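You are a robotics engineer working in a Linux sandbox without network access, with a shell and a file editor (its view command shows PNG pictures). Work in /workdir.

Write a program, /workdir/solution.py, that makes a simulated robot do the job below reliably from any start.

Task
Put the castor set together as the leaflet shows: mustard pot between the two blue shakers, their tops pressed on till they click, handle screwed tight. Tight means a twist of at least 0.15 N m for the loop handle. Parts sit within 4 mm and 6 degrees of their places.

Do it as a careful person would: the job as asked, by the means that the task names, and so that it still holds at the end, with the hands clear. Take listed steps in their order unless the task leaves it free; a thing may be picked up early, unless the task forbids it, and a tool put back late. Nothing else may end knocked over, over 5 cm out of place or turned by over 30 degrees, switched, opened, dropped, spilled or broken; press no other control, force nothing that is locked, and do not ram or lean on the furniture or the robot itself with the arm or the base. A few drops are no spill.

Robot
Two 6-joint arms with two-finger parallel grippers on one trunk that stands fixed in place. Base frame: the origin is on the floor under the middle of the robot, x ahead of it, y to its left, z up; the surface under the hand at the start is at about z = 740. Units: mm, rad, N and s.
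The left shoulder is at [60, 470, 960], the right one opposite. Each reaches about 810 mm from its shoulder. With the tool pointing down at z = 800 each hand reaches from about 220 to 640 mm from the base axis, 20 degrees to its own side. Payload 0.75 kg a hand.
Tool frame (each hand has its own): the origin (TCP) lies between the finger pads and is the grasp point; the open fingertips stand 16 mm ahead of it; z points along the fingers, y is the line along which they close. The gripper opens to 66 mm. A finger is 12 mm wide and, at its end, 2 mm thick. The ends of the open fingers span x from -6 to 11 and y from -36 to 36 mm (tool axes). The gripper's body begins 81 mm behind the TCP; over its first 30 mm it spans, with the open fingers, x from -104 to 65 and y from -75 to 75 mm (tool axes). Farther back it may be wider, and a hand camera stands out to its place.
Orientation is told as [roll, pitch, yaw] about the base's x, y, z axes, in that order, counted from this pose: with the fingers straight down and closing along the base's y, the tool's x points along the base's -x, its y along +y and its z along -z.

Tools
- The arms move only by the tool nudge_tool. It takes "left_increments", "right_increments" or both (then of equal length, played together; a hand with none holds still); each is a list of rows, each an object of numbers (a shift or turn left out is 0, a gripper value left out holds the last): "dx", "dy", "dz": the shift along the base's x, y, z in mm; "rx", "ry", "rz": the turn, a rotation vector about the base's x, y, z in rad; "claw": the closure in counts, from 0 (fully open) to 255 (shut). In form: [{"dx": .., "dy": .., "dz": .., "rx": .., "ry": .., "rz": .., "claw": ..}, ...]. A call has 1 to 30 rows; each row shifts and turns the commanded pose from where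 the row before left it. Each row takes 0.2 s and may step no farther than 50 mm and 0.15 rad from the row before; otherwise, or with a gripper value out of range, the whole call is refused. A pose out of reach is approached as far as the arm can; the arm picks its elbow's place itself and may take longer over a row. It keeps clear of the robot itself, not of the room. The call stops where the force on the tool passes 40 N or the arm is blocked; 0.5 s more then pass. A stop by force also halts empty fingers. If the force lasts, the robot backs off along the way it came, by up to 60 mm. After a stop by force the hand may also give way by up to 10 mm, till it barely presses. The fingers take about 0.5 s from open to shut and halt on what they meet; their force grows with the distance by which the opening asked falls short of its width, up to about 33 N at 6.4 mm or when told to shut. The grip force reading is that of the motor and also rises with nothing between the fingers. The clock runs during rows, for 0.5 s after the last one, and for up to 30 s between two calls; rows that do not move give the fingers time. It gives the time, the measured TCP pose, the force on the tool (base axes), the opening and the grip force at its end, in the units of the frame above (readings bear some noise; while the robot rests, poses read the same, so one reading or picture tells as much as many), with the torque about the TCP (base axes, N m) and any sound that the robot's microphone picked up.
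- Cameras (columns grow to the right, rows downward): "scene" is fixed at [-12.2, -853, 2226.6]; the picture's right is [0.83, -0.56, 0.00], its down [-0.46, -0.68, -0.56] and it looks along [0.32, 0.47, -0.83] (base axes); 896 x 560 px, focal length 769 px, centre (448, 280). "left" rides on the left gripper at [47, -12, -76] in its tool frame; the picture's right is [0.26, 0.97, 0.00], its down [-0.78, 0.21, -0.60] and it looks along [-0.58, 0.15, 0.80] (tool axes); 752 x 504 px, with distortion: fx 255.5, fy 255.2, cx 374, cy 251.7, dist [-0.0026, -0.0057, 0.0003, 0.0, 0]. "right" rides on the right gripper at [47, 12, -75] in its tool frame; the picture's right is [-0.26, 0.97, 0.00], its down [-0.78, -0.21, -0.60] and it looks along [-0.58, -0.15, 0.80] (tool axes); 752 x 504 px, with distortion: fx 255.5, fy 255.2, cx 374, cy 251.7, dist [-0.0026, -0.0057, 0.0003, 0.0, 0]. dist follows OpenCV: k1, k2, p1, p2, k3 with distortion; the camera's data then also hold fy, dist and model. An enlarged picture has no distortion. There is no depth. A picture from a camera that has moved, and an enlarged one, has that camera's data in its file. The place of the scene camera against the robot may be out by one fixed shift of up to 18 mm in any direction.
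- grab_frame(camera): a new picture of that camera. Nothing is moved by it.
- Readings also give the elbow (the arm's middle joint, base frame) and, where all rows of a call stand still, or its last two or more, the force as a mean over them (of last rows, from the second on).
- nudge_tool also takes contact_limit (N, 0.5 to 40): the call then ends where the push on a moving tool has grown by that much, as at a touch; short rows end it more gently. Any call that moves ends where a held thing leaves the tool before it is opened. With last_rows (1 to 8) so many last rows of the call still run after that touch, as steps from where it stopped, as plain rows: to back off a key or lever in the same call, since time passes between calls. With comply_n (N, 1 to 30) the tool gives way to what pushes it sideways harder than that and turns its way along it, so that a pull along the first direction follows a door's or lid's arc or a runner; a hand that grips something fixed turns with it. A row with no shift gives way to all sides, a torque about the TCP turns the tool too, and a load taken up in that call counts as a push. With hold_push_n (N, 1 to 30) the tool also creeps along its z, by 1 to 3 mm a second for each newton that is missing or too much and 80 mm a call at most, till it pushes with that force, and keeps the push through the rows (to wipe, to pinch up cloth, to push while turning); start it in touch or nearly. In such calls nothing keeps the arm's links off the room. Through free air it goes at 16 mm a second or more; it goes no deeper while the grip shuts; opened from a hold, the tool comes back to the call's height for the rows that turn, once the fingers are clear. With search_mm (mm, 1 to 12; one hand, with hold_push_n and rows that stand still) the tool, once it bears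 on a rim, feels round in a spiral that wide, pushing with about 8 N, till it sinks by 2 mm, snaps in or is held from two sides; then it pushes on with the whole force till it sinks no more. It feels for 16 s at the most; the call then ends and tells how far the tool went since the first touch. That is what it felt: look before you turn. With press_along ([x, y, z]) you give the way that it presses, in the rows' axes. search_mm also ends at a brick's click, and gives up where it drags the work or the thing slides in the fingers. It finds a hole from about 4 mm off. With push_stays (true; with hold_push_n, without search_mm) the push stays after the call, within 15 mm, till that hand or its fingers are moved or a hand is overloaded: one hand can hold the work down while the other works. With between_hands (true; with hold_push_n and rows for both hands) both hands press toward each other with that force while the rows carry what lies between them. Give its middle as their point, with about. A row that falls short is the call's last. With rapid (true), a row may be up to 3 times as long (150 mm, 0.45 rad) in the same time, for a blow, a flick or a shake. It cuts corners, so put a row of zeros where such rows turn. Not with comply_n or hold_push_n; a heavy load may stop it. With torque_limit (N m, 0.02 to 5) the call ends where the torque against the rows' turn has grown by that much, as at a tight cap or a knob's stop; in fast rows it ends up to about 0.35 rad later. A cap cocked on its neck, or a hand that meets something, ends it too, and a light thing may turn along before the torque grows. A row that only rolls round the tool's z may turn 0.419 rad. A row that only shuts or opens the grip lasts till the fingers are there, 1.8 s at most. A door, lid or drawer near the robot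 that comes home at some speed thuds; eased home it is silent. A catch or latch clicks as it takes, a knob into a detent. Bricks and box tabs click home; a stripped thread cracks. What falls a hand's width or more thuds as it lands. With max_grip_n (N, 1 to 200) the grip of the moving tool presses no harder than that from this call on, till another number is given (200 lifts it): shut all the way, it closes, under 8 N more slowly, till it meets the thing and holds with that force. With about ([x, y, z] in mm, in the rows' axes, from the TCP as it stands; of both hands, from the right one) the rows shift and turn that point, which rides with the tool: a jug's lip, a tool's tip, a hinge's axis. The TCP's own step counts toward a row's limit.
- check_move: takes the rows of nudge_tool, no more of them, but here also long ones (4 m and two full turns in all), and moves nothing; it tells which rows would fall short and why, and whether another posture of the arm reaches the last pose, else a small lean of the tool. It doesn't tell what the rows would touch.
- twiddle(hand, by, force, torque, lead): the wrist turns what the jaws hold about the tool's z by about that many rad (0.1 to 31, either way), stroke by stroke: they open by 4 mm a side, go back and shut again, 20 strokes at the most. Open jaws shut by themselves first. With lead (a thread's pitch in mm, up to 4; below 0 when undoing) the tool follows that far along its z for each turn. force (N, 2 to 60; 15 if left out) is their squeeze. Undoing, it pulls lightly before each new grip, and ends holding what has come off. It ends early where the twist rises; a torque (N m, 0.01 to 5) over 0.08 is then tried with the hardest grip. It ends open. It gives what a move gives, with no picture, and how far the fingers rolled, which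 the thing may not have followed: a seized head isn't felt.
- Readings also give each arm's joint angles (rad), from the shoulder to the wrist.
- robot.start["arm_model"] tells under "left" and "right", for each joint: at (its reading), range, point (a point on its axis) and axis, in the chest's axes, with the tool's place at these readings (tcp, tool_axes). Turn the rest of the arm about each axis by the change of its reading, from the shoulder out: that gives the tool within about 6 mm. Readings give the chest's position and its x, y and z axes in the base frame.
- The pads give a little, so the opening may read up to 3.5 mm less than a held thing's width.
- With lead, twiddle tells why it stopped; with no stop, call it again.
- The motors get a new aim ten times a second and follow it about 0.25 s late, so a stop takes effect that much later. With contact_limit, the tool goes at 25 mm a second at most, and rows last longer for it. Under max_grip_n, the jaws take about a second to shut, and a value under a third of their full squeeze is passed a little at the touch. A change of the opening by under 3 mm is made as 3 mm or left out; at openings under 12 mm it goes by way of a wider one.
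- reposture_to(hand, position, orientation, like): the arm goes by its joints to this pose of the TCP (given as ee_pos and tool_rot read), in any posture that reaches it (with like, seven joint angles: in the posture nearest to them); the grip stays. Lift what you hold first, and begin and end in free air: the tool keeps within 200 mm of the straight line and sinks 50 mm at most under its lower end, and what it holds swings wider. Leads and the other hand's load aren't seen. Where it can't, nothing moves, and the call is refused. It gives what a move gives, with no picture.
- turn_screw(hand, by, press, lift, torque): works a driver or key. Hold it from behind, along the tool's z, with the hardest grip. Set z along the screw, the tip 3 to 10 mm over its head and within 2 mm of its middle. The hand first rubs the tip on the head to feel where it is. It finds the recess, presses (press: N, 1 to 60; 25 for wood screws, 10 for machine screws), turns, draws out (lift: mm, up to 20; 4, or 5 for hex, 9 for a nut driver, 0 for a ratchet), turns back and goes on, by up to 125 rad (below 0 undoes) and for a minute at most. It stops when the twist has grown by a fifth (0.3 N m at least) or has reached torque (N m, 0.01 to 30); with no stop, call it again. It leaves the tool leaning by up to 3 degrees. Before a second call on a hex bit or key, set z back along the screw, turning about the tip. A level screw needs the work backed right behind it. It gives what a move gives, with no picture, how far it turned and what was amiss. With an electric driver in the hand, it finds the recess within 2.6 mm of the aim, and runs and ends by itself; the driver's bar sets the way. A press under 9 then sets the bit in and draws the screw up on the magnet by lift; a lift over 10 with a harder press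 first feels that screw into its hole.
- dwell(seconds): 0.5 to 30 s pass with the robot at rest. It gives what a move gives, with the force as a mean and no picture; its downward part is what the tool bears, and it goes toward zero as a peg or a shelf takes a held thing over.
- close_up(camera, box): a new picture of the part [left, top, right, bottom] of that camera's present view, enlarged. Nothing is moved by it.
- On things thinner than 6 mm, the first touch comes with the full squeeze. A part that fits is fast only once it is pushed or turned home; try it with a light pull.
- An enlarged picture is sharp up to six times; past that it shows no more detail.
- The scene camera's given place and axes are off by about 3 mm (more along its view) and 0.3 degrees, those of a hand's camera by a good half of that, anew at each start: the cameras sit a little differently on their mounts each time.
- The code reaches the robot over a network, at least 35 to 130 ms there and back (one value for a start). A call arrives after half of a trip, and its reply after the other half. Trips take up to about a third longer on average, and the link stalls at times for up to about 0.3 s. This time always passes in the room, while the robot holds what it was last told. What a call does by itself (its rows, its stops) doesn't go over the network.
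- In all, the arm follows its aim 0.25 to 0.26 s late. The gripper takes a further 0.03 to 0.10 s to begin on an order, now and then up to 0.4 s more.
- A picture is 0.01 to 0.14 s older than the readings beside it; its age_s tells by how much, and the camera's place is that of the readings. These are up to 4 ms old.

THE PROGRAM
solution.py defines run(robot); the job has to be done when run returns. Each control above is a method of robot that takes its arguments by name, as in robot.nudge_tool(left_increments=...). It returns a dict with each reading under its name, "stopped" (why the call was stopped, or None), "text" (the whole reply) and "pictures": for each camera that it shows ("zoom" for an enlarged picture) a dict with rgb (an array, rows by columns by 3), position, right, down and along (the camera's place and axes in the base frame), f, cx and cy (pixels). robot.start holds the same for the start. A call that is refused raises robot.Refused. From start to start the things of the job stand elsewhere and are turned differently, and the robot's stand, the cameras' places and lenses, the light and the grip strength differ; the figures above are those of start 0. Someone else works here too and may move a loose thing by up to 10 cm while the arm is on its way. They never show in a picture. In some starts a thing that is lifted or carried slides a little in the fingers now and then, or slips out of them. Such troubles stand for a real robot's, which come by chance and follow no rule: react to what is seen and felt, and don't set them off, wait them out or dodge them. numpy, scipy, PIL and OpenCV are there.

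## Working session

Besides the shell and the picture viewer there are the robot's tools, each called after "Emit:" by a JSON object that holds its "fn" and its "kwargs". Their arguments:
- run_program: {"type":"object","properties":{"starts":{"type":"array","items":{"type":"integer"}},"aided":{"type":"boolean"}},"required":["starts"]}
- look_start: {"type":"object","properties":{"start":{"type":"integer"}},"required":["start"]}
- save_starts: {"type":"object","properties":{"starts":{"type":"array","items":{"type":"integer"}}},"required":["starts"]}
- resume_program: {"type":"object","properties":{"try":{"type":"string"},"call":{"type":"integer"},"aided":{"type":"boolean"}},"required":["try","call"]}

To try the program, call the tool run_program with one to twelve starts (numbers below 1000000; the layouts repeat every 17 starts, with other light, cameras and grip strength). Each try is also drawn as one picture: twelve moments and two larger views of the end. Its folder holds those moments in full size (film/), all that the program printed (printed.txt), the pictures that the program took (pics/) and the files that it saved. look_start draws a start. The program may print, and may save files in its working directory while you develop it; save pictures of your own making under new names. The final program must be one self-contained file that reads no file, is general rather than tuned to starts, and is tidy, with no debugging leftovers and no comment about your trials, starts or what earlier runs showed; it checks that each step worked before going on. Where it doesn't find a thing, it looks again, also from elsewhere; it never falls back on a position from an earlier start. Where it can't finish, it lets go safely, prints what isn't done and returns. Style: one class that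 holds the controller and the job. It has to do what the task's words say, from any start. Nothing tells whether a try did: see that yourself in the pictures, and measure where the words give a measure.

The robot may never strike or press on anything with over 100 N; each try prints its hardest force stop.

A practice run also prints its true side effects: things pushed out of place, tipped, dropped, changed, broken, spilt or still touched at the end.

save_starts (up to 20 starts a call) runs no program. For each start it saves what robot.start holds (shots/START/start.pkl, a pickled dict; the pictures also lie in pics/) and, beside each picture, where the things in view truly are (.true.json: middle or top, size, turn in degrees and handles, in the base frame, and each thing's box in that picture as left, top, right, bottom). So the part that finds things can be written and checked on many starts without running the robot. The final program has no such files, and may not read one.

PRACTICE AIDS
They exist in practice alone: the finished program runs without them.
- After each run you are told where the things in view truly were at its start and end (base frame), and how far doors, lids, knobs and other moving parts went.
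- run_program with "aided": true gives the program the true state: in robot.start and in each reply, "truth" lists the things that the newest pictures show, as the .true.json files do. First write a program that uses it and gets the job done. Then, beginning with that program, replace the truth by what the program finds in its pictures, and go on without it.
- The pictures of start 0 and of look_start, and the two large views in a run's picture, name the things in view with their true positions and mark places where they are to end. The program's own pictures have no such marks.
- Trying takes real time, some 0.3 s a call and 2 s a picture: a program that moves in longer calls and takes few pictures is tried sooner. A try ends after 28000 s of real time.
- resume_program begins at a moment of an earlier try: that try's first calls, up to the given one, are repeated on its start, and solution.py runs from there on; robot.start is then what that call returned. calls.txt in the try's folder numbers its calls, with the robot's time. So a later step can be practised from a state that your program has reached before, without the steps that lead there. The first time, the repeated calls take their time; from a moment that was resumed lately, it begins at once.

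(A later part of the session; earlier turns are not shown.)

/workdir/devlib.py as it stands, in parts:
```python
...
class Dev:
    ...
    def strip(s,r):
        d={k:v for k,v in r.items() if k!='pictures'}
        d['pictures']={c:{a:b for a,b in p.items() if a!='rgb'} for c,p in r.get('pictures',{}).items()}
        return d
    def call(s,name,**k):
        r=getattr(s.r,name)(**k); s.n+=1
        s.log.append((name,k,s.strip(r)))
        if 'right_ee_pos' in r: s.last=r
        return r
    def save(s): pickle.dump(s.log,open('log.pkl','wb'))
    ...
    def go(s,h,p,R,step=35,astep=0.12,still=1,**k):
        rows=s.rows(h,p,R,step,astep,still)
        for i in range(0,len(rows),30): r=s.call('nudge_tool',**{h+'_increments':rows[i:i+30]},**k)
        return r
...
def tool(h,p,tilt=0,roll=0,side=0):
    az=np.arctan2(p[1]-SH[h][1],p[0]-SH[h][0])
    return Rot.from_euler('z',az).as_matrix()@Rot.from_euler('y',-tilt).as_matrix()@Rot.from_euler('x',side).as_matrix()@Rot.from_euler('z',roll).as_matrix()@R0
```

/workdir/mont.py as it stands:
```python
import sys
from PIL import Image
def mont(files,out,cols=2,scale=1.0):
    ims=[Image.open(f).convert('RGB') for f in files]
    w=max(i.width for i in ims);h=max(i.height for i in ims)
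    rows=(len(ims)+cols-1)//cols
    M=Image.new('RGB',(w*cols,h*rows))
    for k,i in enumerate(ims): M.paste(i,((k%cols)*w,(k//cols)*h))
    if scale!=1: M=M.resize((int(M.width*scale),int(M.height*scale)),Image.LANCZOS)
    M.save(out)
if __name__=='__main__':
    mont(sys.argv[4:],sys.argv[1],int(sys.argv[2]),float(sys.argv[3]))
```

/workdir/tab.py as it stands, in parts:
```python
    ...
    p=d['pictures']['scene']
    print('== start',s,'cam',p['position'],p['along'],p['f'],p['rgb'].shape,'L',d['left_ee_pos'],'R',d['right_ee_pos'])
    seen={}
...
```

```bash
cd /workdir; cat > kin.py <<'E'
import numpy as np
from scipy.spatial.transform import Rotation as Rot
R0=np.diag([-1.,1,-1])
def rot_of(rpy): return Rot.from_euler('xyz',rpy).as_matrix()@R0
SH={'left':np.array([60,470,960.]),'right':np.array([60,-470,960.])}
def Rz(a): c,s=np.cos(a),np.sin(a); return np.array([[c,-s,0],[s,c,0],[0,0,1.]])
def Ry(a): c,s=np.cos(a),np.sin(a); return np.array([[c,0,s],[0,1.,0],[-s,0,c]])
def Rx(a): c,s=np.cos(a),np.sin(a); return np.array([[1.,0,0],[0,c,-s],[0,s,c]])
U=np.array([59.55,0,300]); LU=np.linalg.norm(U); AU=np.arctan2(59.55,300); LF=300.; LT=199.7
def q6(h,q7):
    q=np.array(q7,float)[[0,1,3,4,5,6]]
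    return q*np.array([-1,1,1,-1,1,-1]) if h=='left' else q
def fk(h,q):
    A=Rz(q[0]); F=A@Ry(q[1]+q[2]); R=F@Rz(q[3])@Ry(q[4])@Rz(q[5])
    return SH[h]+A@Ry(q[1])@U+F[:,2]*LF+R[:,2]*LT,R
def ik(h,p,R):
    w=p-R[:,2]*LT-SH[h]; a=np.arctan2(w[1],w[0]); r=np.hypot(w[0],w[1]); d=np.linalg.norm(w)
    c=(d*d-LU*LU-LF*LF)/(2*LU*LF)
    if abs(c)>1: return None
    e=np.arccos(c); s=np.arctan2(r,w[2])-np.arctan2(LF*np.sin(e),LU+LF*np.cos(e))
    M=(Rz(a)@Ry(s+e)).T@R
    return np.array([a,s-AU,e+AU,np.arctan2(M[1,2],M[0,2]),np.arccos(np.clip(M[2,2],-1,1)),np.arctan2(M[2,1],-M[2,0])])
E
cat > an1.py <<'E'
import pickle,sys
from kin import *
np.set_printoptions(precision=2,suppress=True,linewidth=200)
L=pickle.load(open('runs/004_start2/log.pkl','rb')); h='right'
s=L[0][2]
for hh in SH:
    m=s['arm_model'][hh]; p,R=fk(hh,q6(hh,m['at'])); print(p-np.array(m['tcp'])-[0,0,960],np.abs(R.T-np.array(m['tool_axes'])).max(), p-np.array(s[hh+'_ee_pos']))
p=np.array(s[h+'_ee_pos']); R=rot_of(s[h+'_tool_rot'])
A=[]
for name,k,r in L[1:]:
    for row in k.get(h+'_increments',[]):
        p=p+[row.get(a,0) for a in('dx','dy','dz')]; R=Rot.from_rotvec([row.get(a,0) for a in('rx','ry','rz')]).as_matrix()@R
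    qc=ik(h,p,R); qm=ik(h,np.array(r[h+'_ee_pos']),rot_of(r[h+'_tool_rot'])); qr=q6(h,r[h+'_joint angles'])
    A.append(np.r_[qc,qm,qr])
A=np.array(A)*1000
from PIL import Image
try:
    import matplotlib; print('mpl')
except Exception as e: print(e)
for a in A[:30]: print(np.round(a[:6]-A[0,:6],1),np.round(a[12:]-a[:6],1),np.round(a[6:12]-a[12:],1))
E
python3 an1.py; pip list 2>/dev/null | head -40
```

```text
[-0.06 -0.04  0.03] 0.0008592170754032381 [-0.16  0.16 -0.07]
[-0.03  0.05  0.01] 0.0009471182042502342 [0.07 0.25 0.01]
No module named 'matplotlib'
[0. 0. 0. 0. 0. 0.] [-1.5 -5.   7.9 10.  -2.5 -5. ] [-1.2 -1.4  0.7  1.2 -1.7 -0.4]
[0. 0. 0. 0. 0. 0.] [-1.5 -5.   5.9 10.  -2.5 -5. ] [-1.2 -0.7  1.2  1.2 -0.9 -0.4]
[0. 0. 0. 0. 0. 0.] [-1.5 -5.   5.9 10.  -2.5 -5. ] [-1.4 -0.5  0.6  1.2 -0.4 -0.6]
[0. 0. 0. 0. 0. 0.] [-3.5 -4.   3.9 10.  -0.5 -5. ] [ 0.6 -0.3  0.3  1.2 -1.4 -0.5]
[ -3.    7.3 -11.8   0.    4.5  -3. ] [-0.6 -5.3  6.7 10.  -1.  -4. ] [-0.6 -1.3  1.3  1.2 -2.3  0.2]
[ -5.9  14.7 -23.7   0.    9.1  -5.9] [-0.6 -5.7  6.6 10.  -0.5 -4.1] [-0.5 -1.3  1.7  1.2 -2.7  0.4]
[ -8.9  22.1 -35.8   0.   13.7  -8.9] [-1.7 -6.1  6.7 10.  -0.2 -3.1] [ 0.4 -0.6  1.2  1.2 -2.9 -0.6]
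[-11.8  29.6 -48.    0.   18.4 -11.8] [-0.7 -5.6  6.9 10.   0.1 -4.2] [-0.5 -0.9  1.   1.2 -1.4  0.6]
[-14.7  37.2 -60.4   0.   23.2 -14.7] [-0.9 -6.2  7.3 10.  -0.7 -2.3] [-0.4  0.4 -0.8  1.2  0.2 -1.3]
[-17.5  44.8 -73.    0.   28.2 -17.5] [-2.  -6.8  8.9 10.  -0.7 -3.5] [ 0.6  0.2  0.3  1.2 -1.7 -0.2]
[-14.7  37.2 -60.4   0.   23.2 -14.7] [-4.9  0.8 -5.7 10.   4.3 -6.3] [ 0.5  0.5  1.8  1.2 -1.5 -0.4]
[-11.8  29.6 -48.    0.   18.4 -11.8] [-7.7  8.4 -5.1 10.   5.1 -9.2] [ 0.5  0.8 -0.4  1.   0.5 -0.3]
[ -8.9  22.1 -35.8   0.   13.7  -8.9] [ -8.7  15.9  -5.3  12.    4.8 -12.1] [ 0.3  1.1  0.3 -0.1  1.4  1.2]
[ -5.9  14.7 -23.7   0.    9.1  -5.9] [ -7.6  23.3  -3.4  12.    4.5 -11.1] [-0.4  0.9 -1.  -0.1  0.8  1.5]
[ -3.    7.3 -11.8   0.    4.5  -3. ] [ -9.6  30.7  -7.3  12.    4.  -13. ] [ 0.2  0.5  0.6  0.9 -0.3  0.9]
[0. 0. 0. 0. 0. 0.] [ -6.5  33.   -6.1  12.    4.5 -12. ] [-1.2  0.4  0.6 -0.1 -0.2  0.5]
[ 3.  -7.2 11.7 -0.  -4.4  3. ] [ -8.6  35.3  -7.8  12.    5.9 -13. ] [-0.1 -1.1  1.2 -0.  -1.4  0.6]
[  6.1 -14.4  23.2  -0.   -8.7   6.1] [ -7.6  33.4  -7.3  12.    5.2 -13.1] [-0.1 -0.2  1.3 -1.9 -0.5  1.9]
[  9.1 -21.6  34.6  -0.  -13.    9.1] [ -8.7  33.6  -7.7  12.    7.5 -14.1] [ 1.1 -0.5  0.6 -1.8 -1.5  3. ]
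[ 12.2 -28.6  45.8  -0.  -17.2  12.2] [ -6.8  31.6  -2.9  12.    4.7 -12.2] [ 0.   0.8 -1.2 -1.7 -1.   1.9]
[ 15.3 -35.6  56.9  -0.  -21.3  15.3] [ -7.9  31.7  -7.1  12.    6.8 -12.3] [ 0.6  1.2 -0.3 -1.6 -0.3  1.4]
[ 18.5 -42.6  68.   -0.  -25.3  18.5] [ -8.   33.6  -8.1  12.    7.8 -13.5] [ 0.   0.3 -0.4 -1.5 -1.4  1.8]
[ 15.3 -35.6  56.9  -0.  -21.3  15.3] [ -4.9  26.7   2.9  12.    1.8 -10.3] [ 0.1 -0.1 -0.1 -1.5  0.7  1.9]
[ 12.2 -28.6  45.8  -0.  -17.2  12.2] [-1.8 17.6  4.1 12.   0.7 -7.2] [-0.8  1.3 -0.3 -0.6 -0.5  0.9]
[  9.1 -21.6  34.6  -0.  -13.    9.1] [-1.7 10.6  9.3 12.  -3.5 -6.1] [ 0.1  0.3  1.  -1.6 -0.8  2.9]
[  6.1 -14.4  23.2  -0.   -8.7   6.1] [-0.6  3.4  6.7 12.  -0.8 -4.1] [-0.2 -0.2  2.1 -0.7 -0.4  0.6]
[ 3.  -7.2 11.7 -0.  -4.4  3. ] [-1.6 -3.7  6.2 12.   0.9 -5. ] [-0.   1.1  0.   0.2 -0.6  0.6]
[0. 0. 0. 0. 0. 0.] [-1.5 -7.   5.9 12.  -0.5 -5. ] [ 0.2 -0.4  2.   0.2 -2.   1.8]
[ 4.3  5.1 -8.2 -0.   3.1  4.3] [-5.9 -7.   7.1 12.   0.4 -9.3] [ 0.1 -0.3  1.1  0.2 -3.2  1.8]
[  8.6  10.2 -16.4  -0.    6.3   8.6] [ -7.2  -5.2   4.3  12.    0.2 -11.6] [-1.2 -1.3  2.8  0.2 -2.9 -0.5]
```

```bash
cd /workdir; cat > exp.py <<'E'
def run(robot):
    d=Dev(robot)
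    rng=np.random.default_rng(1)
    p=np.array([300,480,1000.]); d.go('left',p,tool('left',p))
    h='right'
    p=np.array([300,-480,1000.]); d.go(h,p,tool(h,p))
    d.call('grab_frame',camera='scene')
    for h,N in(('right',40),('left',20)):
        for i in range(N):
            while True:
                az=rng.uniform(0.0,0.95); tilt=rng.choice([0,0,0.3,0.6,0.9]); r=rng.uniform(380,560)+170*np.sin(tilt)
                if h=='left': az=-az
                p=SH[h]+[r*np.cos(az),r*np.sin(az),rng.uniform(-50,50)]
                if p[0]<600: break
            roll=rng.choice([0,0,1,1])*rng.uniform(-1.3,1.3); side=rng.choice([0,0,1])*rng.uniform(-.4,.4)
            d.go(h,p,tool(h,p,tilt,roll,side),step=45,astep=0.14,still=2)
            d.call('grab_frame',camera=h)
        p=np.array([300,SH[h][1],1000.]); d.go(h,p,tool(h,p))
    d.save()
E
cat devlib.py exp.py > solution.py
```

```text
(no output)
```

Emit:
{"fn": "run_program", "kwargs": {"starts": [3,20]}}

```text
start 3: the program ran to its end; ended at 157 s after 125 calls; force stops 0; side effects: none; picture: runs/005_start3/film.png
truly, at the start (base frame, mm): castor stand middle [451.0, -59.0, 787.0], turned -87.0 degrees; ring frame middle [565.0, 156.0, 761.0], turned -90.0 degrees; red cruet middle [658.0, -192.0, 795.0], turned -16.0 degrees; glass stopper middle [598.0, -429.0, 758.0], turned -92.0 degrees; red cruet middle [634.0, -30.0, 795.0], turned -129.0 degrees; glass stopper middle [645.0, -287.0, 769.0], turned -97.0 degrees; blue shaker middle [568.0, -189.0, 786.0], turned -90.0 degrees; blue shaker middle [567.0, -259.0, 786.0], turned -90.0 degrees; yellow mustard pot middle [645.0, -348.0, 778.0], turned 57.0 degrees; mustard lid middle [625.0, -102.0, 765.0], turned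 3.0 degrees; shaker top middle [498.0, -188.0, 760.0], turned -90.0 degrees; shaker top middle [484.0, -278.0, 760.0], turned -126.0 degrees; loop handle middle [571.0, 301.0, 805.0], turned -90.0 degrees; purple felt board middle [569.0, -44.0, 752.0], turned -90.0 degrees
truly, at the end (base frame, mm): castor stand middle [451.0, -59.0, 787.0], turned -87.0 degrees; ring frame middle [565.0, 156.0, 761.0], turned -90.0 degrees; red cruet middle [658.0, -192.0, 795.0], turned -16.0 degrees; glass stopper middle [598.0, -429.0, 758.0], turned -92.0 degrees; red cruet middle [634.0, -30.0, 795.0], turned -129.0 degrees; glass stopper middle [645.0, -287.0, 769.0], turned -97.0 degrees; blue shaker middle [568.0, -189.0, 786.0], turned -90.0 degrees; blue shaker middle [567.0, -259.0, 786.0], turned -90.0 degrees; yellow mustard pot middle [645.0, -348.0, 778.0], turned 57.0 degrees; mustard lid middle [625.0, -102.0, 765.0], turned 3.0 degrees; shaker top middle [498.0, -188.0, 760.0], turned -90.0 degrees; shaker top middle [484.0, -278.0, 760.0], turned -126.0 degrees; loop handle middle [571.0, 301.0, 805.0], turned -90.0 degrees

start 20: the program ran to its end; ended at 160 s after 125 calls; force stops 0; side effects: none; picture: runs/005_start20/film.png
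truly, at the start (base frame, mm): castor stand middle [451.0, -59.0, 787.0], turned -87.0 degrees; ring frame middle [565.0, 156.0, 761.0], turned -90.0 degrees; red cruet middle [658.0, -192.0, 795.0], turned -16.0 degrees; glass stopper middle [598.0, -429.0, 758.0], turned -92.0 degrees; red cruet middle [634.0, -30.0, 795.0], turned -129.0 degrees; glass stopper middle [645.0, -287.0, 769.0], turned -97.0 degrees; blue shaker middle [568.0, -189.0, 786.0], turned -90.0 degrees; blue shaker middle [567.0, -259.0, 786.0], turned -90.0 degrees; yellow mustard pot middle [645.0, -348.0, 778.0], turned 57.0 degrees; mustard lid middle [625.0, -102.0, 765.0], turned 3.0 degrees; shaker top middle [498.0, -188.0, 760.0], turned -90.0 degrees; shaker top middle [484.0, -278.0, 760.0], turned -126.0 degrees; loop handle middle [571.0, 301.0, 805.0], turned -90.0 degrees; purple felt board middle [569.0, -44.0, 752.0], turned -90.0 degrees
truly, at the end (base frame, mm): castor stand middle [451.0, -59.0, 787.0], turned -87.0 degrees; ring frame middle [565.0, 156.0, 761.0], turned -90.0 degrees; red cruet middle [658.0, -192.0, 795.0], turned -16.0 degrees; glass stopper middle [598.0, -429.0, 758.0], turned -92.0 degrees; red cruet middle [634.0, -30.0, 795.0], turned -129.0 degrees; glass stopper middle [645.0, -287.0, 769.0], turned -97.0 degrees; blue shaker middle [568.0, -189.0, 786.0], turned -90.0 degrees; blue shaker middle [567.0, -259.0, 786.0], turned -90.0 degrees; yellow mustard pot middle [645.0, -348.0, 778.0], turned 57.0 degrees; mustard lid middle [625.0, -102.0, 765.0], turned 3.0 degrees; shaker top middle [498.0, -188.0, 760.0], turned -90.0 degrees; shaker top middle [484.0, -278.0, 760.0], turned -126.0 degrees; loop handle middle [571.0, 301.0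, 805.0], turned -90.0 degrees
```

```bash
cd /workdir; ls runs; ls runs/005*/pics | head -20
```

```text
002_start1
003_start2
004_start2
005_start20
005_start3
runs/005_start20/pics:
000_left.json
000_left.png
000_right.json
000_right.png
000_scene.json
000_scene.png
004_scene.json
004_scene.png
006_right.json
006_right.png
008_right.json
008_right.png
011_right.json
011_right.png
013_right.json
013_right.png
015_right.json
015_right.png
018_right.json
```

```bash
cd /workdir; python3 mont.py v/a.png 3 0.8 $(ls runs/005_start3/pics/*_right.png | sed -n '2,10p')
```

```text
(no output)
```

View /workdir/v/a.png

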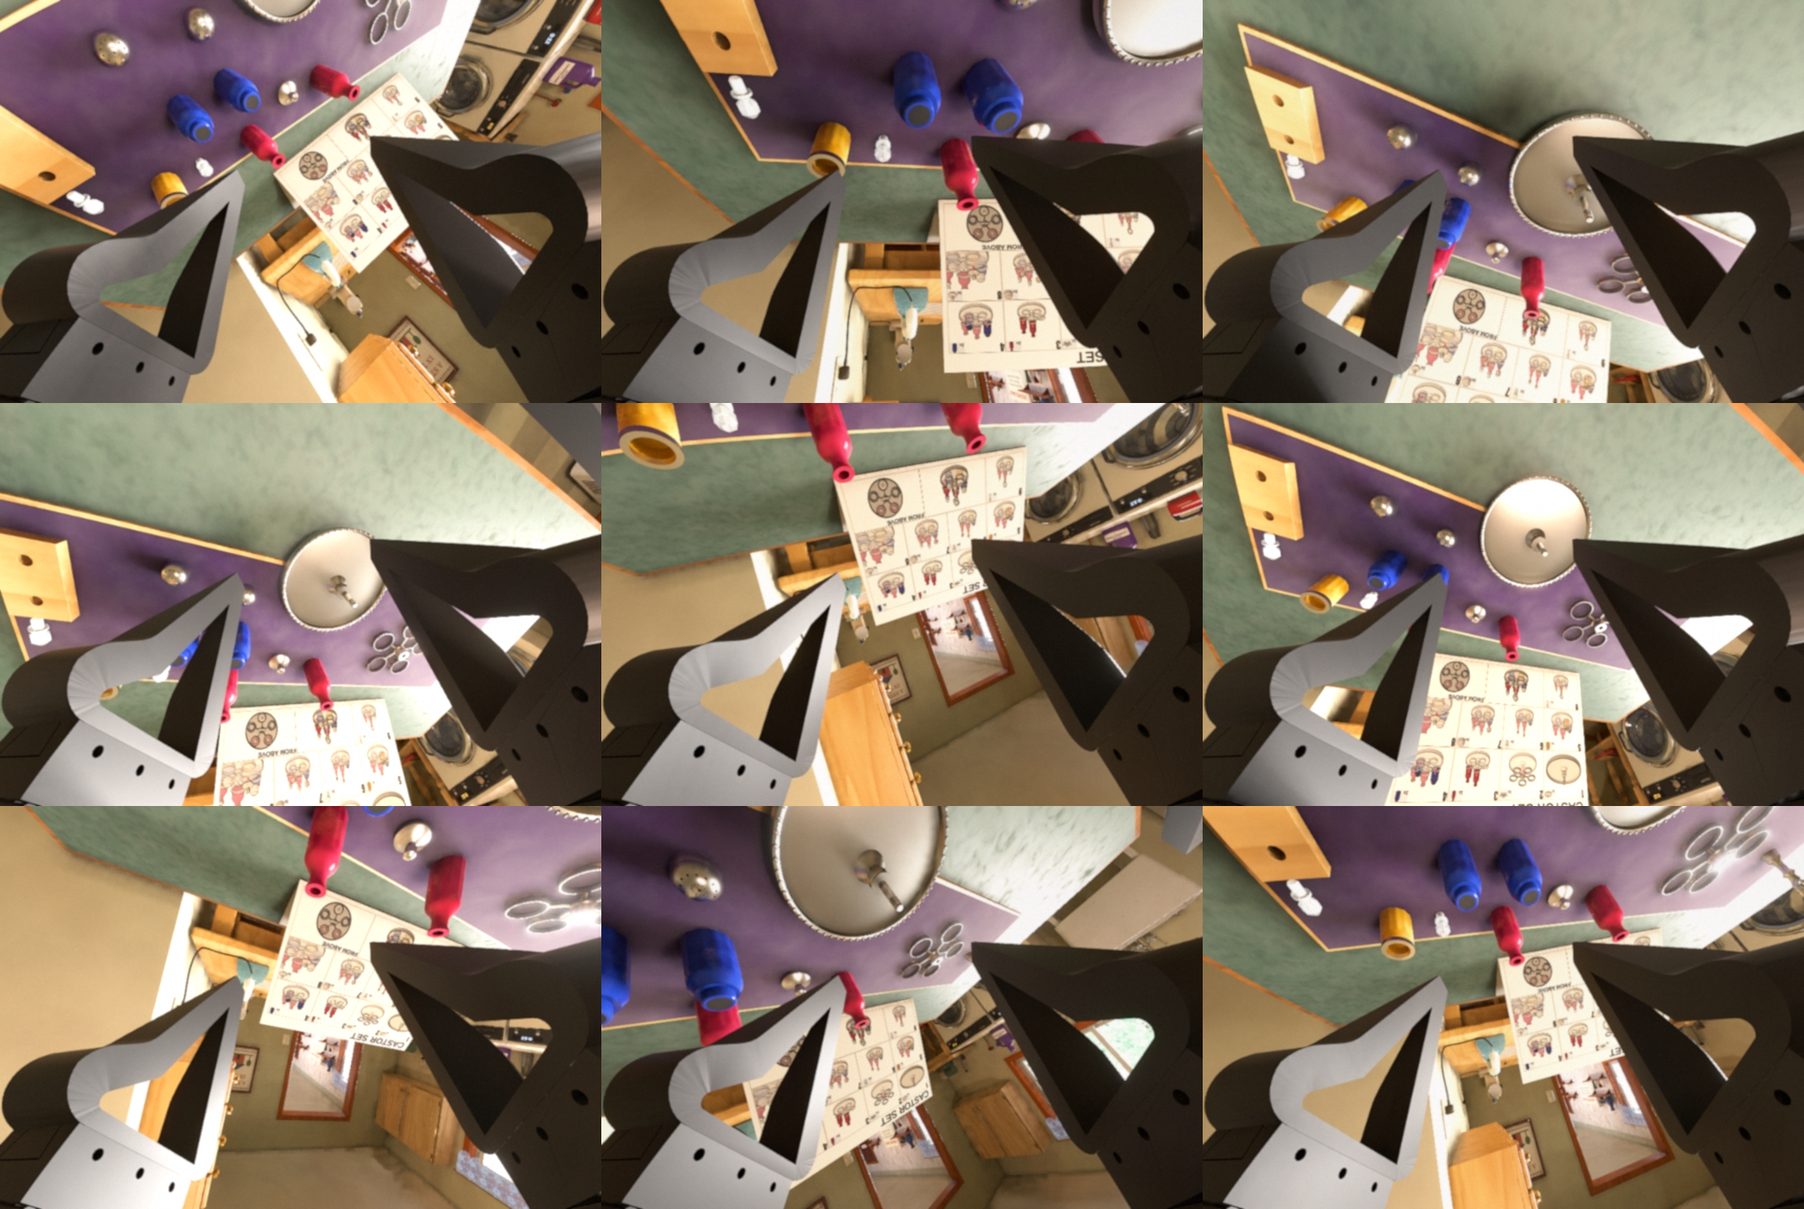

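```bash
cd /workdir; cat > sfm.py <<'E'
import sys,glob,json,pickle,cv2,numpy as np
from kin import *
from scipy.optimize import least_squares
from scipy.sparse import lil_matrix
import scipy.sparse as sp, scipy.sparse.linalg as spl
run=sys.argv[1]
L=pickle.load(open(run+'/log.pkl','rb'))
views=[]
for i,(name,k,r) in enumerate(L):
    if 'right_ee_pos' in r: last=r
    if name=='grab_frame':
        c=k['camera']; p=r['pictures'][c]
        views.append(dict(cam=c,i=i,p=p,read=last,img=cv2.imread(f'{run}/pics/{i:03d}_{c}.png')))
def fmask(c):
    m=np.full((504,752),255,np.uint8)
    P=[[(0,310),(300,205),(310,240),(275,470),(260,504),(0,504)],[(455,160),(752,160),(752,504),(630,504),(570,410)]]
    for q in P:
        q=np.array(q,np.int32)
        if c=='left': q[:,0]=751-q[:,0]
        cv2.fillPoly(m,[q],0)
    return cv2.erode(m,np.ones((15,15),np.uint8))
sift=cv2.SIFT_create(3000,contrastThreshold=0.012)
for v in views:
    g=cv2.cvtColor(v['img'],cv2.COLOR_BGR2GRAY)
    kp,de=sift.detectAndCompute(g,None if v['cam']=='scene' else fmask(v['cam']))
    p=v['p']; K=np.array([[p['f'],0,p['cx']],[0,p.get('fy',p['f']),p['cy']],[0,0,1]])
    uv=np.array([k.pt for k in kp])+0.5-0.25
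    v['x']=cv2.undistortPoints(uv[:,None],K,np.array(p.get('dist',np.zeros(5)),float))[:,0]
    v['de']=np.sqrt(de/de.sum(1,keepdims=True)); v['R']=np.array([p['right'],p['down'],p['along']]).T; v['t']=np.array(p['position'],float)
    v['R']=Rot.from_matrix(v['R']).as_matrix(); v['R0']=v['R'].copy(); v['t0']=v['t'].copy()
def rays(v): 
    d=np.c_[v['x'],np.ones(len(v['x']))]@v['R'].T; return d/np.linalg.norm(d,axis=1,keepdims=True)
def match(tol,ransac):
    M=[]
    for a in range(len(views)):
        for b in range(a):
            A,B=views[a],views[b]
            S=A['de']@B['de'].T; da,db=rays(A),rays(B); t=B['t']-A['t']; t/=np.linalg.norm(t)
            n=np.cross(t,da); n/=np.linalg.norm(n,axis=1,keepdims=True)
            S[np.abs(n@db.T)>tol]=0
            j=S.argmax(1); s1=S[np.arange(len(j)),j]; mutual=S.argmax(0)[j]==np.arange(len(j)); S[np.arange(len(j)),j]=0; s2=S.max(1)
            ok=mutual&(np.sqrt(2-2*s1+1e-6)<0.7*np.sqrt(2-2*s2+1e-6))&(s1>0.92)
            i=np.nonzero(ok)[0]; j=j[ok]
            if len(i)<15: continue
            if ransac:
                E,m=cv2.findEssentialMat(A['x'][i],B['x'][j],np.eye(3),cv2.RANSAC,0.999,1.0/255)
                if m is None or m.sum()<15: continue
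                i,j=i[m.ravel()>0],j[m.ravel()>0]
            M.append((a,b,i,j))
    return M
def tracks(M):
    off=np.cumsum([0]+[len(v['x']) for v in views])
    I=np.concatenate([off[a]+i for a,b,i,j in M]);J=np.concatenate([off[b]+j for a,b,i,j in M])
    n,lab=sp.csgraph.connected_components(sp.coo_matrix((np.ones(len(I)),(I,J)),(off[-1],)*2),directed=False)
    vi=np.searchsorted(off,np.arange(off[-1]),'right')-1; X=np.concatenate([v['x'] for v in views])
    order=np.argsort(lab); cuts=np.nonzero(np.diff(lab[order]))[0]+1
    obs=[];P=[]; D=np.concatenate([rays(v) for v in views])
    for g in np.split(order,cuts):
        if len(g)<3 or len(set(vi[g]))<len(g): continue
        d=D[g]; T=np.array([views[k]['t'] for k in vi[g]]); Q=np.eye(3)-d[:,:,None]*d[:,None,:]
        x=np.linalg.solve(Q.sum(0)+1e-9*np.eye(3),np.einsum('nij,nj->i',Q,T))
        if (((x-T)*d).sum(1)<80).any() or np.linalg.norm(x-T[0])>6000: x=T[0]+d[0]*2500
        for k in g: obs.append((vi[k],len(P),*X[k]))
        P.append(x)
    return np.array(obs),np.array(P)
def skew(v):
    S=np.zeros(v.shape[:-1]+(3,3)); S[...,0,1]=-v[...,2];S[...,0,2]=v[...,1];S[...,1,0]=v[...,2];S[...,1,2]=-v[...,0];S[...,2,0]=-v[...,1];S[...,2,1]=v[...,0]; return S
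def ba(obs,P,scales):
    c=obs[:,0].astype(int);k=obs[:,1].astype(int);n=len(views)
    for sc in scales:
        R=np.array([v['R'] for v in views]);T=np.array([v['t'] for v in views])
        d=P[k]-T[c]; y=np.einsum('nji,nj->ni',R[c],d); z=np.maximum(y[:,2],20); r=(y[:,:2]/z[:,None]-obs[:,2:])*255
        Jp=np.zeros((len(c),2,3));Jp[:,0,0]=Jp[:,1,1]=255/z;Jp[:,:,2]=-255*y[:,:2]/z[:,None]**2
        JX=Jp@R[c].transpose(0,2,1); Jw=JX@skew(d)
        e=np.linalg.norm(r,axis=1); w=1/np.sqrt(1+(e/sc)**2)*(y[:,2]>20)
        vals=np.concatenate([-JX,Jw,JX],2)*w[:,None,None]
        cols=np.concatenate([6*c[:,None]+np.arange(6),6*n+3*k[:,None]+np.arange(3)],1)
        J=sp.csr_matrix((vals.ravel(),(np.repeat(np.arange(2*len(c)),9),np.repeat(cols,2,0).ravel())),(2*len(c),6*n+3*len(P)))
        H=(J.T@J).tocsc(); g=J.T@(r*w[:,None]).ravel()
        pw=np.tile([1/30.**2]*3+[1/0.2**2]*3,n); pr=np.concatenate([np.r_[v['t']-v['t0'],Rot.from_matrix(v['R']@v['R0'].T).as_rotvec()] for v in views])
        H=H+sp.diags(np.r_[pw,1/(0.3*np.linalg.norm(P-[500,0,950],axis=1)+50).repeat(3)**2]); g[:6*n]+=pw*pr
        A=H[:6*n,:6*n].toarray();B=H[:6*n,6*n:];C=H[6*n:,6*n:].tobsr((3,3)); Ci=sp.bsr_matrix((np.linalg.inv(C.data),C.indices,C.indptr))
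        BC=B@Ci; dx=-np.linalg.solve(A-(BC@B.T).toarray(),g[:6*n]-BC@g[6*n:]); dp=-Ci@(g[6*n:]+B.T@dx)
        P=P+dp.reshape(-1,3)
        for v,u in zip(views,dx.reshape(-1,6)): v['t']=v['t']+u[:3]; v['R']=Rot.from_rotvec(u[3:]).as_matrix()@v['R']
    print('obs',len(obs),'median',np.median(e),'inl',(e<1).mean())
    return P,e
obs,P=tracks(match(0.15,True)); P,e=ba(obs,P,[30,30,20,10,10,5,5,3,3,2,2,1,1,1,1,1])
obs,P=tracks(match(0.01,False)); P,e=ba(obs,P,[3,3,2,2,1,1,1,.5,.5,.5,.5,.5,.5])
for i,v in enumerate(views): v['n']=int(((obs[:,0]==i)&(e<1)).sum()); v.pop('img');v.pop('de')
pickle.dump((views,obs,P,e),open(run+'/sfm.pkl','wb'))
print([v['n'] for v in views])
E
(time python3 sfm.py runs/005_start3) 2>&1 | tail -7 & python3 sfm.py runs/005_start20; wait
```

```text
    g=cv2.cvtColor(v['img'],cv2.COLOR_BGR2GRAY)
cv2.error: OpenCV(4.12.0) /io/opencv/modules/imgproc/src/color.cpp:199: error: (-215:Assertion failed) !_src.empty() in function 'cvtColor'


real	0m1.325s
user	0m0.865s
sys	0m0.176s[ WARN:0@0.575] global loadsave.cpp:275 findDecoder imread_('runs/005_start20/pics/003_scene.png'): can't open/read file: check file path/integrity
[ WARN:0@0.575] global loadsave.cpp:275 findDecoder imread_('runs/005_start20/pics/005_right.png'): can't open/read file: check file path/integrity
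[ WARN:0@0.575] global loadsave.cpp:275 findDecoder imread_('runs/005_start20/pics/007_right.png'): can't open/read file: check file path/integrity
[ WARN:0@0.575] global loadsave.cpp:275 findDecoder imread_('runs/005_start20/pics/009_right.png'): can't open/read file: check file path/integrity
[ WARN:0@0.626] global loadsave.cpp:275 findDecoder imread_('runs/005_start20/pics/017_right.png'): can't open/read file: check file path/integrity
[ WARN:0@0.626] global loadsave.cpp:275 findDecoder imread_('runs/005_start20/pics/019_right.png'): can't open/read file: check file path/integrity
[ WARN:0@0.626] global loadsave.cpp:275 findDecoder imread_('runs/005_start20/pics/021_right.png'): can't open/read file: check file path/integrity
[ WARN:0@0.626] global loadsave.cpp:275 findDecoder imread_('runs/005_start20/pics/023_right.png'): can't open/read file: check file path/integrity
[ WARN:0@0.675] global loadsave.cpp:275 findDecoder imread_('runs/005_start20/pics/031_right.png'): can't open/read file: check file path/integrity
[ WARN:0@0.675] global loadsave.cpp:275 findDecoder imread_('runs/005_start20/pics/033_right.png'): can't open/read file: check file path/integrity
[ WARN:0@0.675] global loadsave.cpp:275 findDecoder imread_('runs/005_start20/pics/035_right.png'): can't open/read file: check file path/integrity
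[ WARN:0@0.703] global loadsave.cpp:275 findDecoder imread_('runs/005_start20/pics/041_right.png'): can't open/read file: check file path/integrity
[ WARN:0@0.704] global loadsave.cpp:275 findDecoder imread_('runs/005_start20/pics/043_right.png'): can't open/read file: check file path/integrity
[ WARN:0@0.704] global loadsave.cpp:275 findDecoder imread_('runs/005_start20/pics/045_right.png'): can't open/read file: check file path/integrity
[ WARN:0@0.704] global loadsave.cpp:275 findDecoder imread_('runs/005_start20/pics/047_right.png'): can't open/read file: check file path/integrity
[ WARN:0@0.748] global loadsave.cpp:275 findDecoder imread_('runs/005_start20/pics/055_right.png'): can't open/read file: check file path/integrity
[ WARN:0@0.748] global loadsave.cpp:275 findDecoder imread_('runs/005_start20/pics/057_right.png'): can't open/read file: check file path/integrity
[ WARN:0@0.748] global loadsave.cpp:275 findDecoder imread_('runs/005_start20/pics/059_right.png'): can't open/read file: check file path/integrity
[ WARN:0@0.748] global loadsave.cpp:275 findDecoder imread_('runs/005_start20/pics/061_right.png'): can't open/read file: check file path/integrity
[ WARN:0@0.778] global loadsave.cpp:275 findDecoder imread_('runs/005_start20/pics/067_right.png'): can't open/read file: check file path/integrity
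[ WARN:0@0.778] global loadsave.cpp:275 findDecoder imread_('runs/005_start20/pics/069_right.png'): can't open/read file: check file path/integrity
[ WARN:0@0.778] global loadsave.cpp:275 findDecoder imread_('runs/005_start20/pics/071_right.png'): can't open/read file: check file path/integrity
[ WARN:0@0.778] global loadsave.cpp:275 findDecoder imread_('runs/005_start20/pics/073_right.png'): can't open/read file: check file path/integrity
[ WARN:0@0.826] global loadsave.cpp:275 findDecoder imread_('runs/005_start20/pics/081_right.png'): can't open/read file: check file path/integrity
[ WARN:0@0.826] global loadsave.cpp:275 findDecoder imread_('runs/005_start20/pics/083_right.png'): can't open/read file: check file path/integrity
[ WARN:0@0.826] global loadsave.cpp:275 findDecoder imread_('runs/005_start20/pics/086_left.png'): can't open/read file: check file path/integrity
[ WARN:0@0.826] global loadsave.cpp:275 findDecoder imread_('runs/005_start20/pics/088_left.png'): can't open/read file: check file path/integrity
[ WARN:0@0.826] global loadsave.cpp:275 findDecoder imread_('runs/005_start20/pics/090_left.png'): can't open/read file: check file path/integrity
[ WARN:0@0.826] global loadsave.cpp:275 findDecoder imread_('runs/005_start20/pics/092_left.png'): can't open/read file: check file path/integrity
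[ WARN:0@0.826] global loadsave.cpp:275 findDecoder imread_('runs/005_start20/pics/094_left.png'): can't open/read file: check file path/integrity
[ WARN:0@0.826] global loadsave.cpp:275 findDecoder imread_('runs/005_start20/pics/096_left.png'): can't open/read file: check file path/integrity
[ WARN:0@0.826] global loadsave.cpp:275 findDecoder imread_('runs/005_start20/pics/098_left.png'): can't open/read file: check file path/integrity
[ WARN:0@0.826] global loadsave.cpp:275 findDecoder imread_('runs/005_start20/pics/100_left.png'): can't open/read file: check file path/integrity
[ WARN:0@0.826] global loadsave.cpp:275 findDecoder imread_('runs/005_start20/pics/102_left.png'): can't open/read file: check file path/integrity
[ WARN:0@0.826] global loadsave.cpp:275 findDecoder imread_('runs/005_start20/pics/104_left.png'): can't open/read file: check file path/integrity
[ WARN:0@0.826] global loadsave.cpp:275 findDecoder imread_('runs/005_start20/pics/106_left.png'): can't open/read file: check file path/integrity
[ WARN:0@0.873] global loadsave.cpp:275 findDecoder imread_('runs/005_start20/pics/114_left.png'): can't open/read file: check file path/integrity
[ WARN:0@0.873] global loadsave.cpp:275 findDecoder imread_('runs/005_start20/pics/116_left.png'): can't open/read file: check file path/integrity
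[ WARN:0@0.873] global loadsave.cpp:275 findDecoder imread_('runs/005_start20/pics/118_left.png'): can't open/read file: check file path/integrity
[ WARN:0@0.873] global loadsave.cpp:275 findDecoder imread_('runs/005_start20/pics/120_left.png'): can't open/read file: check file path/integrity
Traceback (most recent call last):
  File "/workdir/sfm.py", line 24, in <module>
    g=cv2.cvtColor(v['img'],cv2.COLOR_BGR2GRAY)
cv2.error: OpenCV(4.12.0) /io/opencv/modules/imgproc/src/color.cpp:199: error: (-215:Assertion failed) !_src.empty() in function 'cvtColor'
```

```bash
cd /workdir; head -8 runs/005_start20/calls.txt; python3 - <<'E'
s=open('sfm.py').read()
s=s.replace("views=[]\n","views=[]; files=[f for f in sorted(glob.glob(run+'/pics/*.png')) if '/000_' not in f]\n").replace("cv2.imread(f'{run}/pics/{i:03d}_{c}.png')","cv2.imread(files[len(views)]),file=files[len(views)]")
open('sfm.py','w').write(s)
E
export OMP_NUM_THREADS=1; (time python3 sfm.py runs/005_start3) 2>&1 | tail -7 & python3 sfm.py runs/005_start20 2>&1 | tail -5; wait
```

```text
1 3.2 s nudge_tool
2 5.3 s nudge_tool
3 5.4 s grab_frame
4 8.0 s nudge_tool
5 8.1 s grab_frame
6 10.3 s nudge_tool
7 10.3 s grab_frame
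8 12.3 s nudge_tool
obs 15189 median 0.2890362598487139 inl 0.8734610573441306
obs 15724 median 0.271570467669711 inl 0.8248537267870771
[290, 264, 251, 214, 203, 340, 301, 271, 268, 343, 251, 325, 252, 30, 224, 213, 87, 339, 191, 243, 397, 347, 286, 224, 306, 178, 274, 94, 232, 184, 264, 276, 358, 126, 300, 221, 189, 232, 217, 229, 233, 158, 42, 182, 174, 153, 141, 126, 105, 137, 234, 103, 109, 191, 117, 145, 184, 172, 162, 173, 95]
obs 15457 median 0.3135278397799879 inl 0.8606456621595394
obs 16468 median 0.29658932672527655 inl 0.8072018460043722
[268, 274, 242, 182, 199, 338, 266, 273, 269, 307, 254, 361, 266, 19, 203, 200, 55, 408, 178, 256, 390, 341, 272, 251, 282, 171, 274, 62, 243, 161, 319, 275, 415, 119, 317, 225, 163, 213, 194, 217, 217, 224, 37, 206, 198, 158, 130, 148, 121, 159, 216, 123, 160, 222, 163, 177, 208, 212, 187, 222, 83]

real	0m47.967s
user	0m46.145s
sys	0m1.093s
```

```bash
cd /workdir; cat > an2.py <<'E'
import sys,pickle
from kin import *
from scipy.optimize import least_squares
np.set_printoptions(precision=2,suppress=True,linewidth=200)
views,obs,P,e=pickle.load(open(sys.argv[1]+'/sfm.pkl','rb'))
s=views[0]; G=s['R0']@s['R'].T
print('scene rot',np.degrees(Rot.from_matrix(G).as_rotvec()), s['t']-s['t0'])
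V=[v for v in views[1:] if v['n']>60]
for v in V:
    h=v['cam']; r=v['read']; p=np.array(r[h+'_ee_pos']); R=rot_of(r[h+'_tool_rot'])
    v['q']=ik(h,p,R); v['mt']=R.T@(v['t0']-p); v['mR']=R.T@v['R0']
M={h:(np.mean([v['mt'] for v in V if v['cam']==h],0),Rot.from_matrix([v['mR'] for v in V if v['cam']==h]).mean().as_matrix()) for h in SH}
print(M['right'][0],M['left'][0])
# gauge: rotation from scene camera, translation+scale free
T=np.array([G@v['t'] for v in V]);T0=np.array([v['t0'] for v in V]); a=T-T.mean(0);b=T0-T0.mean(0); k=(a*b).sum()/(a*a).sum(); print('scale',k)
for v,t in zip(V,a*k+T0.mean(0)):
    h=v['cam']; R=G@v['R']@M[h][1].T; p=t-R@M[h][0]; p0,Rr=fk(h,v['q'])
    q=ik(h,p,R); A=Rz(v['q'][0])
    if len(sys.argv)>2: print(h[0],v['q'],'dp',A.T@(p-p0),'dR',np.degrees(A.T@Rot.from_matrix(R@Rr.T).as_rotvec()),'dq',None if q is None else np.degrees(q-v['q']))
E
python3 an2.py runs/005_start3 1 | head -50
```

```text
scene rot [ 0.7   1.15 -0.85] [ 5.44  9.21 -9.87]
[ 47.38  11.89 -76.75] [ 46.91 -11.4  -76.51]
scale 1.0022039215372827
r [0.35 0.15 1.7  0.49 0.79 0.01] dp [ 1.88 -5.29  2.93] dR [ 5.92  0.73 -6.5 ] dq [-1.43 -0.54  1.31  4.29 -1.57  3.94]
r [ 0.44  0.47  1.45 -0.17  0.94  0.05] dp [-0.85 -3.19 -0.9 ] dR [ 4.87 -1.59 -6.96] dq [-1.5  -0.56  1.06  3.69 -1.54  4.62]
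r [ 0.82  0.45  1.46 -0.19  1.28  0.12] dp [-1.16  0.66 -2.98] dR [ 2.98 -1.63 -7.2 ] dq [-1.29 -0.45  0.99  3.29 -1.39  5.07]
r [ 0.63  0.33  1.52  0.19  1.34 -0.13] dp [1.63 1.04 0.61] dR [ 3.15  0.12 -7.27] dq [-1.35 -0.5   1.11  3.51 -1.49  4.74]
r [ 0.51  0.19  1.78  0.07  0.29 -0.08] dp [ -0.86 -10.51   1.09] dR [ 7.02 -0.93 -5.85] dq [-1.48 -0.41  0.97  4.41 -1.54  3.92]
r [ 0.73  0.48  1.1   0.01  1.57 -0.01] dp [ 0.33  1.3  -0.72] dR [ 3.41 -0.77 -6.2 ] dq [-1.22 -0.74  1.44  3.38 -1.64  4.89]
r [ 0.6   0.24  1.8  -0.91  0.41  0.47] dp [-4.11 -8.08 -2.54] dR [ 6.82 -2.24 -5.43] dq [-1.43 -0.46  0.83  2.55 -1.24  5.81]
r [ 0.61  0.31  1.8   0.73  0.61 -0.77] dp [ 4.08 -8.46  2.81] dR [ 5.16  1.13 -7.39] dq [-1.34 -0.23  0.84  4.27 -1.35  3.94]
r [ 0.44  0.13  1.85  0.04  0.58 -0.04] dp [-0.52 -5.44  0.71] dR [ 6.07 -0.89 -6.79] dq [-1.51 -0.51  1.03  4.08 -1.5   4.27]
r [ 0.9   0.36  1.54  0.05  0.35 -0.06] dp [-0.21 -9.63 -0.21] dR [ 6.73 -0.72 -5.65] dq [-1.14 -0.2   0.84  2.34 -1.44  5.84]
r [ 0.71  0.71  0.77 -0.21  1.38  0.1 ] dp [-0.56 -1.86 -1.87] dR [ 4.63 -1.76 -5.47] dq [-1.25 -0.94  1.82  3.24 -1.7   5.1 ]
r [ 0.72  0.66  1.31  0.05  0.27 -0.05] dp [ -0.37 -12.75   1.44] dR [ 6.86 -0.91 -5.8 ] dq [-1.31 -0.35  0.92  3.11 -1.5   5.14]
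r [ 0.58  0.53  1.19  0.26  1.46 -0.47] dp [ 2.46 -0.38  1.67] dR [ 3.37  0.46 -6.7 ] dq [-1.39 -0.49  1.15  3.57 -1.51  4.54]
r [ 0.33  0.22  1.76 -0.    0.29  0.67] dp [-1.72 -9.94  0.12] dR [ 7.18 -1.08 -5.76] dq [-1.49 -0.47  1.27  4.96 -1.82  3.47]
r [ 0.62  0.46  1.22  0.01  1.19 -0.01] dp [ 0.22 -1.63  0.29] dR [ 4.74 -0.78 -6.43] dq [-1.37 -0.65  1.25  3.51 -1.53  4.76]
r [ 0.35  0.24  1.73  0.01  1.19 -0.01] dp [ 0.09  1.17 -0.64] dR [ 3.36 -0.83 -7.66] dq [-1.55 -0.57  1.06  3.76 -1.47  4.56]
r [ 0.41  0.64  0.9   0.34  1.66 -0.78] dp [ 3.04 -0.61  3.49] dR [ 3.47  0.86 -6.04] dq [-1.4  -0.49  1.07  3.66 -1.43  4.55]
r [ 0.65  0.46  1.48  0.01  0.93 -0.01] dp [ 0.29 -2.89 -0.05] dR [ 4.54 -0.79 -7.35] dq [-1.37 -0.45  1.02  3.51 -1.47  4.81]
r [ 0.31  0.34  1.46  0.38  1.46 -0.29] dp [2.96 0.57 3.1 ] dR [ 3.13  0.96 -6.9 ] dq [-1.47 -0.56  1.15  3.73 -1.43  4.39]
r [ 0.37  0.31  1.42  0.02  1.45 -0.61] dp [ 1.24  1.49 -0.72] dR [ 3.47 -0.71 -6.75] dq [-1.46 -0.43  0.9   3.66 -1.4   4.64]
r [ 0.92  0.49  1.14 -0.    1.51  0.49] dp [-0.49  1.37 -1.75] dR [ 3.2  -0.75 -6.47] dq [-1.11 -0.8   1.71  3.16 -1.77  5.1 ]
r [ 0.93  0.7   1.03 -0.22  0.54  0.21] dp [-0.92 -9.16 -0.95] dR [ 6.89 -1.33 -4.83] dq [-1.2  -0.39  1.1   2.57 -1.45  5.58]
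r [ 0.36  0.47  1.58  0.03  0.51 -0.03] dp [ 0.28 -8.63  1.17] dR [ 5.98 -0.86 -6.97] dq [-1.55 -0.35  0.81  4.22 -1.36  4.09]
r [ 0.51  0.31  1.72  1.12  0.63 -1.17] dp [  4.95 -12.04   4.49] dR [ 5.94  2.1  -6.31] dq [-1.37 -0.24  0.74  4.33 -0.99  3.89]
r [ 0.29  0.66  0.88 -0.1   1.6   0.03] dp [ 0.46 -0.47 -0.74] dR [ 3.65 -1.29 -6.02] dq [-1.41 -0.73  1.28  3.64 -1.49  4.8 ]
r [ 0.81  0.44  1.39 -0.21  1.37  0.13] dp [-1.59  1.23 -3.38] dR [ 2.93 -1.81 -6.91] dq [-1.2  -0.6   1.23  3.2  -1.52  5.23]
r [ 0.53  0.36  1.36  0.02  1.47 -0.94] dp [ 1.85  1.41 -0.8 ] dR [ 3.32 -0.66 -6.68] dq [-1.37 -0.25  0.63  3.55 -1.23  4.72]
r [ 0.55  0.62  1.08  0.04  1.45 -0.03] dp [ 0.71 -0.47 -0.01] dR [ 3.43 -0.72 -6.71] dq [-1.36 -0.75  1.48  3.47 -1.74  4.79]
r [ 0.74  0.45  1.56 -0.02  0.26  0.83] dp [ -1.26 -10.42  -0.23] dR [ 6.67 -1.   -6.03] dq [-1.14 -0.33  1.14  1.95 -1.74  6.38]
r [ 0.48  0.75  0.92  0.22  1.19 -0.14] dp [ 2.08 -3.54  2.87] dR [ 4.93  0.21 -6.37] dq [-1.39 -0.58  1.23  3.7  -1.49  4.53]
r [ 0.26  0.27  1.74  0.01  1.15 -0.  ] dp [ 0.35  0.84 -0.29] dR [ 3.34 -0.77 -7.72] dq [-1.54 -0.5   0.91  3.75 -1.32  4.53]
r [ 0.64  0.57  1.2  -0.02  0.48  1.02] dp [-1.32 -8.77  0.34] dR [ 7.12 -0.94 -5.12] dq [-1.17 -0.59  1.41  2.98 -1.7   5.39]
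r [ 0.27  0.17  1.68  0.02  1.01 -0.29] dp [ 0.62 -1.33 -0.21] dR [ 5.02 -0.78 -6.96] dq [-1.62 -0.43  0.93  3.99 -1.42  4.32]
r [ 0.42  0.2   1.79 -0.04  0.54  1.29] dp [-2.   -4.44 -0.5 ] dR [ 5.96 -1.12 -6.77] dq [-1.15 -0.62  1.41  3.21 -1.81  5.27]
r [0.39 0.37 1.27 0.01 1.5  0.01] dp [-0.21  0.69 -0.61] dR [ 3.69 -0.86 -6.4 ] dq [-1.48 -0.83  1.5   3.66 -1.68  4.59]
r [ 0.32  0.24  1.66  0.01  1.27 -0.  ] dp [ 0.17  1.38 -0.66] dR [ 3.4  -0.84 -7.38] dq [-1.53 -0.59  1.07  3.73 -1.47  4.57]
r [ 0.59  0.12  1.71  0.02  1.05 -0.75] dp [ 1.2   0.2  -0.28] dR [ 4.66 -0.72 -6.96] dq [-1.35 -0.3   0.71  3.55 -1.28  4.78]
r [ 0.65  0.31  1.91  0.56  0.04 -0.59] dp [ -1.09 -13.91   0.89] dR [ 6.19 -0.76 -6.89] dq [-1.3  -0.27  0.77 17.52 -1.34 -9.2 ]
l [-0.91  0.6   1.15  0.02  1.39 -0.02] dp [-3.78  0.94 -0.15] dR [-0.4  -0.02  3.84] dq [ 0.27 -0.8   1.41 -0.42 -0.57 -3.5 ]
l [-0.79  0.34  1.49 -0.02  1.05  0.01] dp [-3.14  1.22 -1.14] dR [-1.41  0.1   3.64] dq [ 0.34 -0.52  1.02 -0.59 -0.47 -3.24]
l [-0.89  0.49  1.17 -0.02  1.49  0.01] dp [-4.37  0.95 -0.21] dR [-0.34  0.1   3.84] dq [ 0.26 -0.96  1.62 -0.35 -0.63 -3.54]
l [-0.13  0.13  1.9  -0.03  0.55  1.18] dp [ 0.55  4.17 -1.8 ] dR [-2.15  0.15  3.37] dq [ 0.68  0.28 -0.03 -0.81 -0.14 -2.73]
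l [-0.07  0.16  1.91 -0.    0.47 -0.79] dp [ 3.16 -0.28 -0.6 ] dR [-2.33  0.07  3.07] dq [ 0.06  0.6  -0.74 -0.49  0.2  -3.37]
l [-0.76  0.64  1.32 -0.07  0.29  0.07] dp [-1.19  0.9  -1.71] dR [-3.37  0.14  2.3 ] dq [ 0.24 -0.08  0.48 -1.95 -0.31 -2.04]
l [-0.46  0.43  1.35 -0.02  1.42  0.75] dp [-3.17  3.84 -0.59] dR [0.03 0.15 3.76] dq [ 0.54 -0.56  1.02 -0.15 -0.39 -3.18]
l [-0.86  0.39  1.54 -0.03  0.61  0.03] dp [-2.58  1.24 -1.73] dR [-2.64  0.15  3.04] dq [ 0.35 -0.31  0.84 -1.15 -0.42 -2.75]
l [-0.58  0.11  1.8  -0.04  0.65  0.03] dp [-1.94  1.69 -2.07] dR [-2.49  0.16  3.1 ] dq [ 0.46 -0.18  0.65 -1.09 -0.38 -2.69]
```

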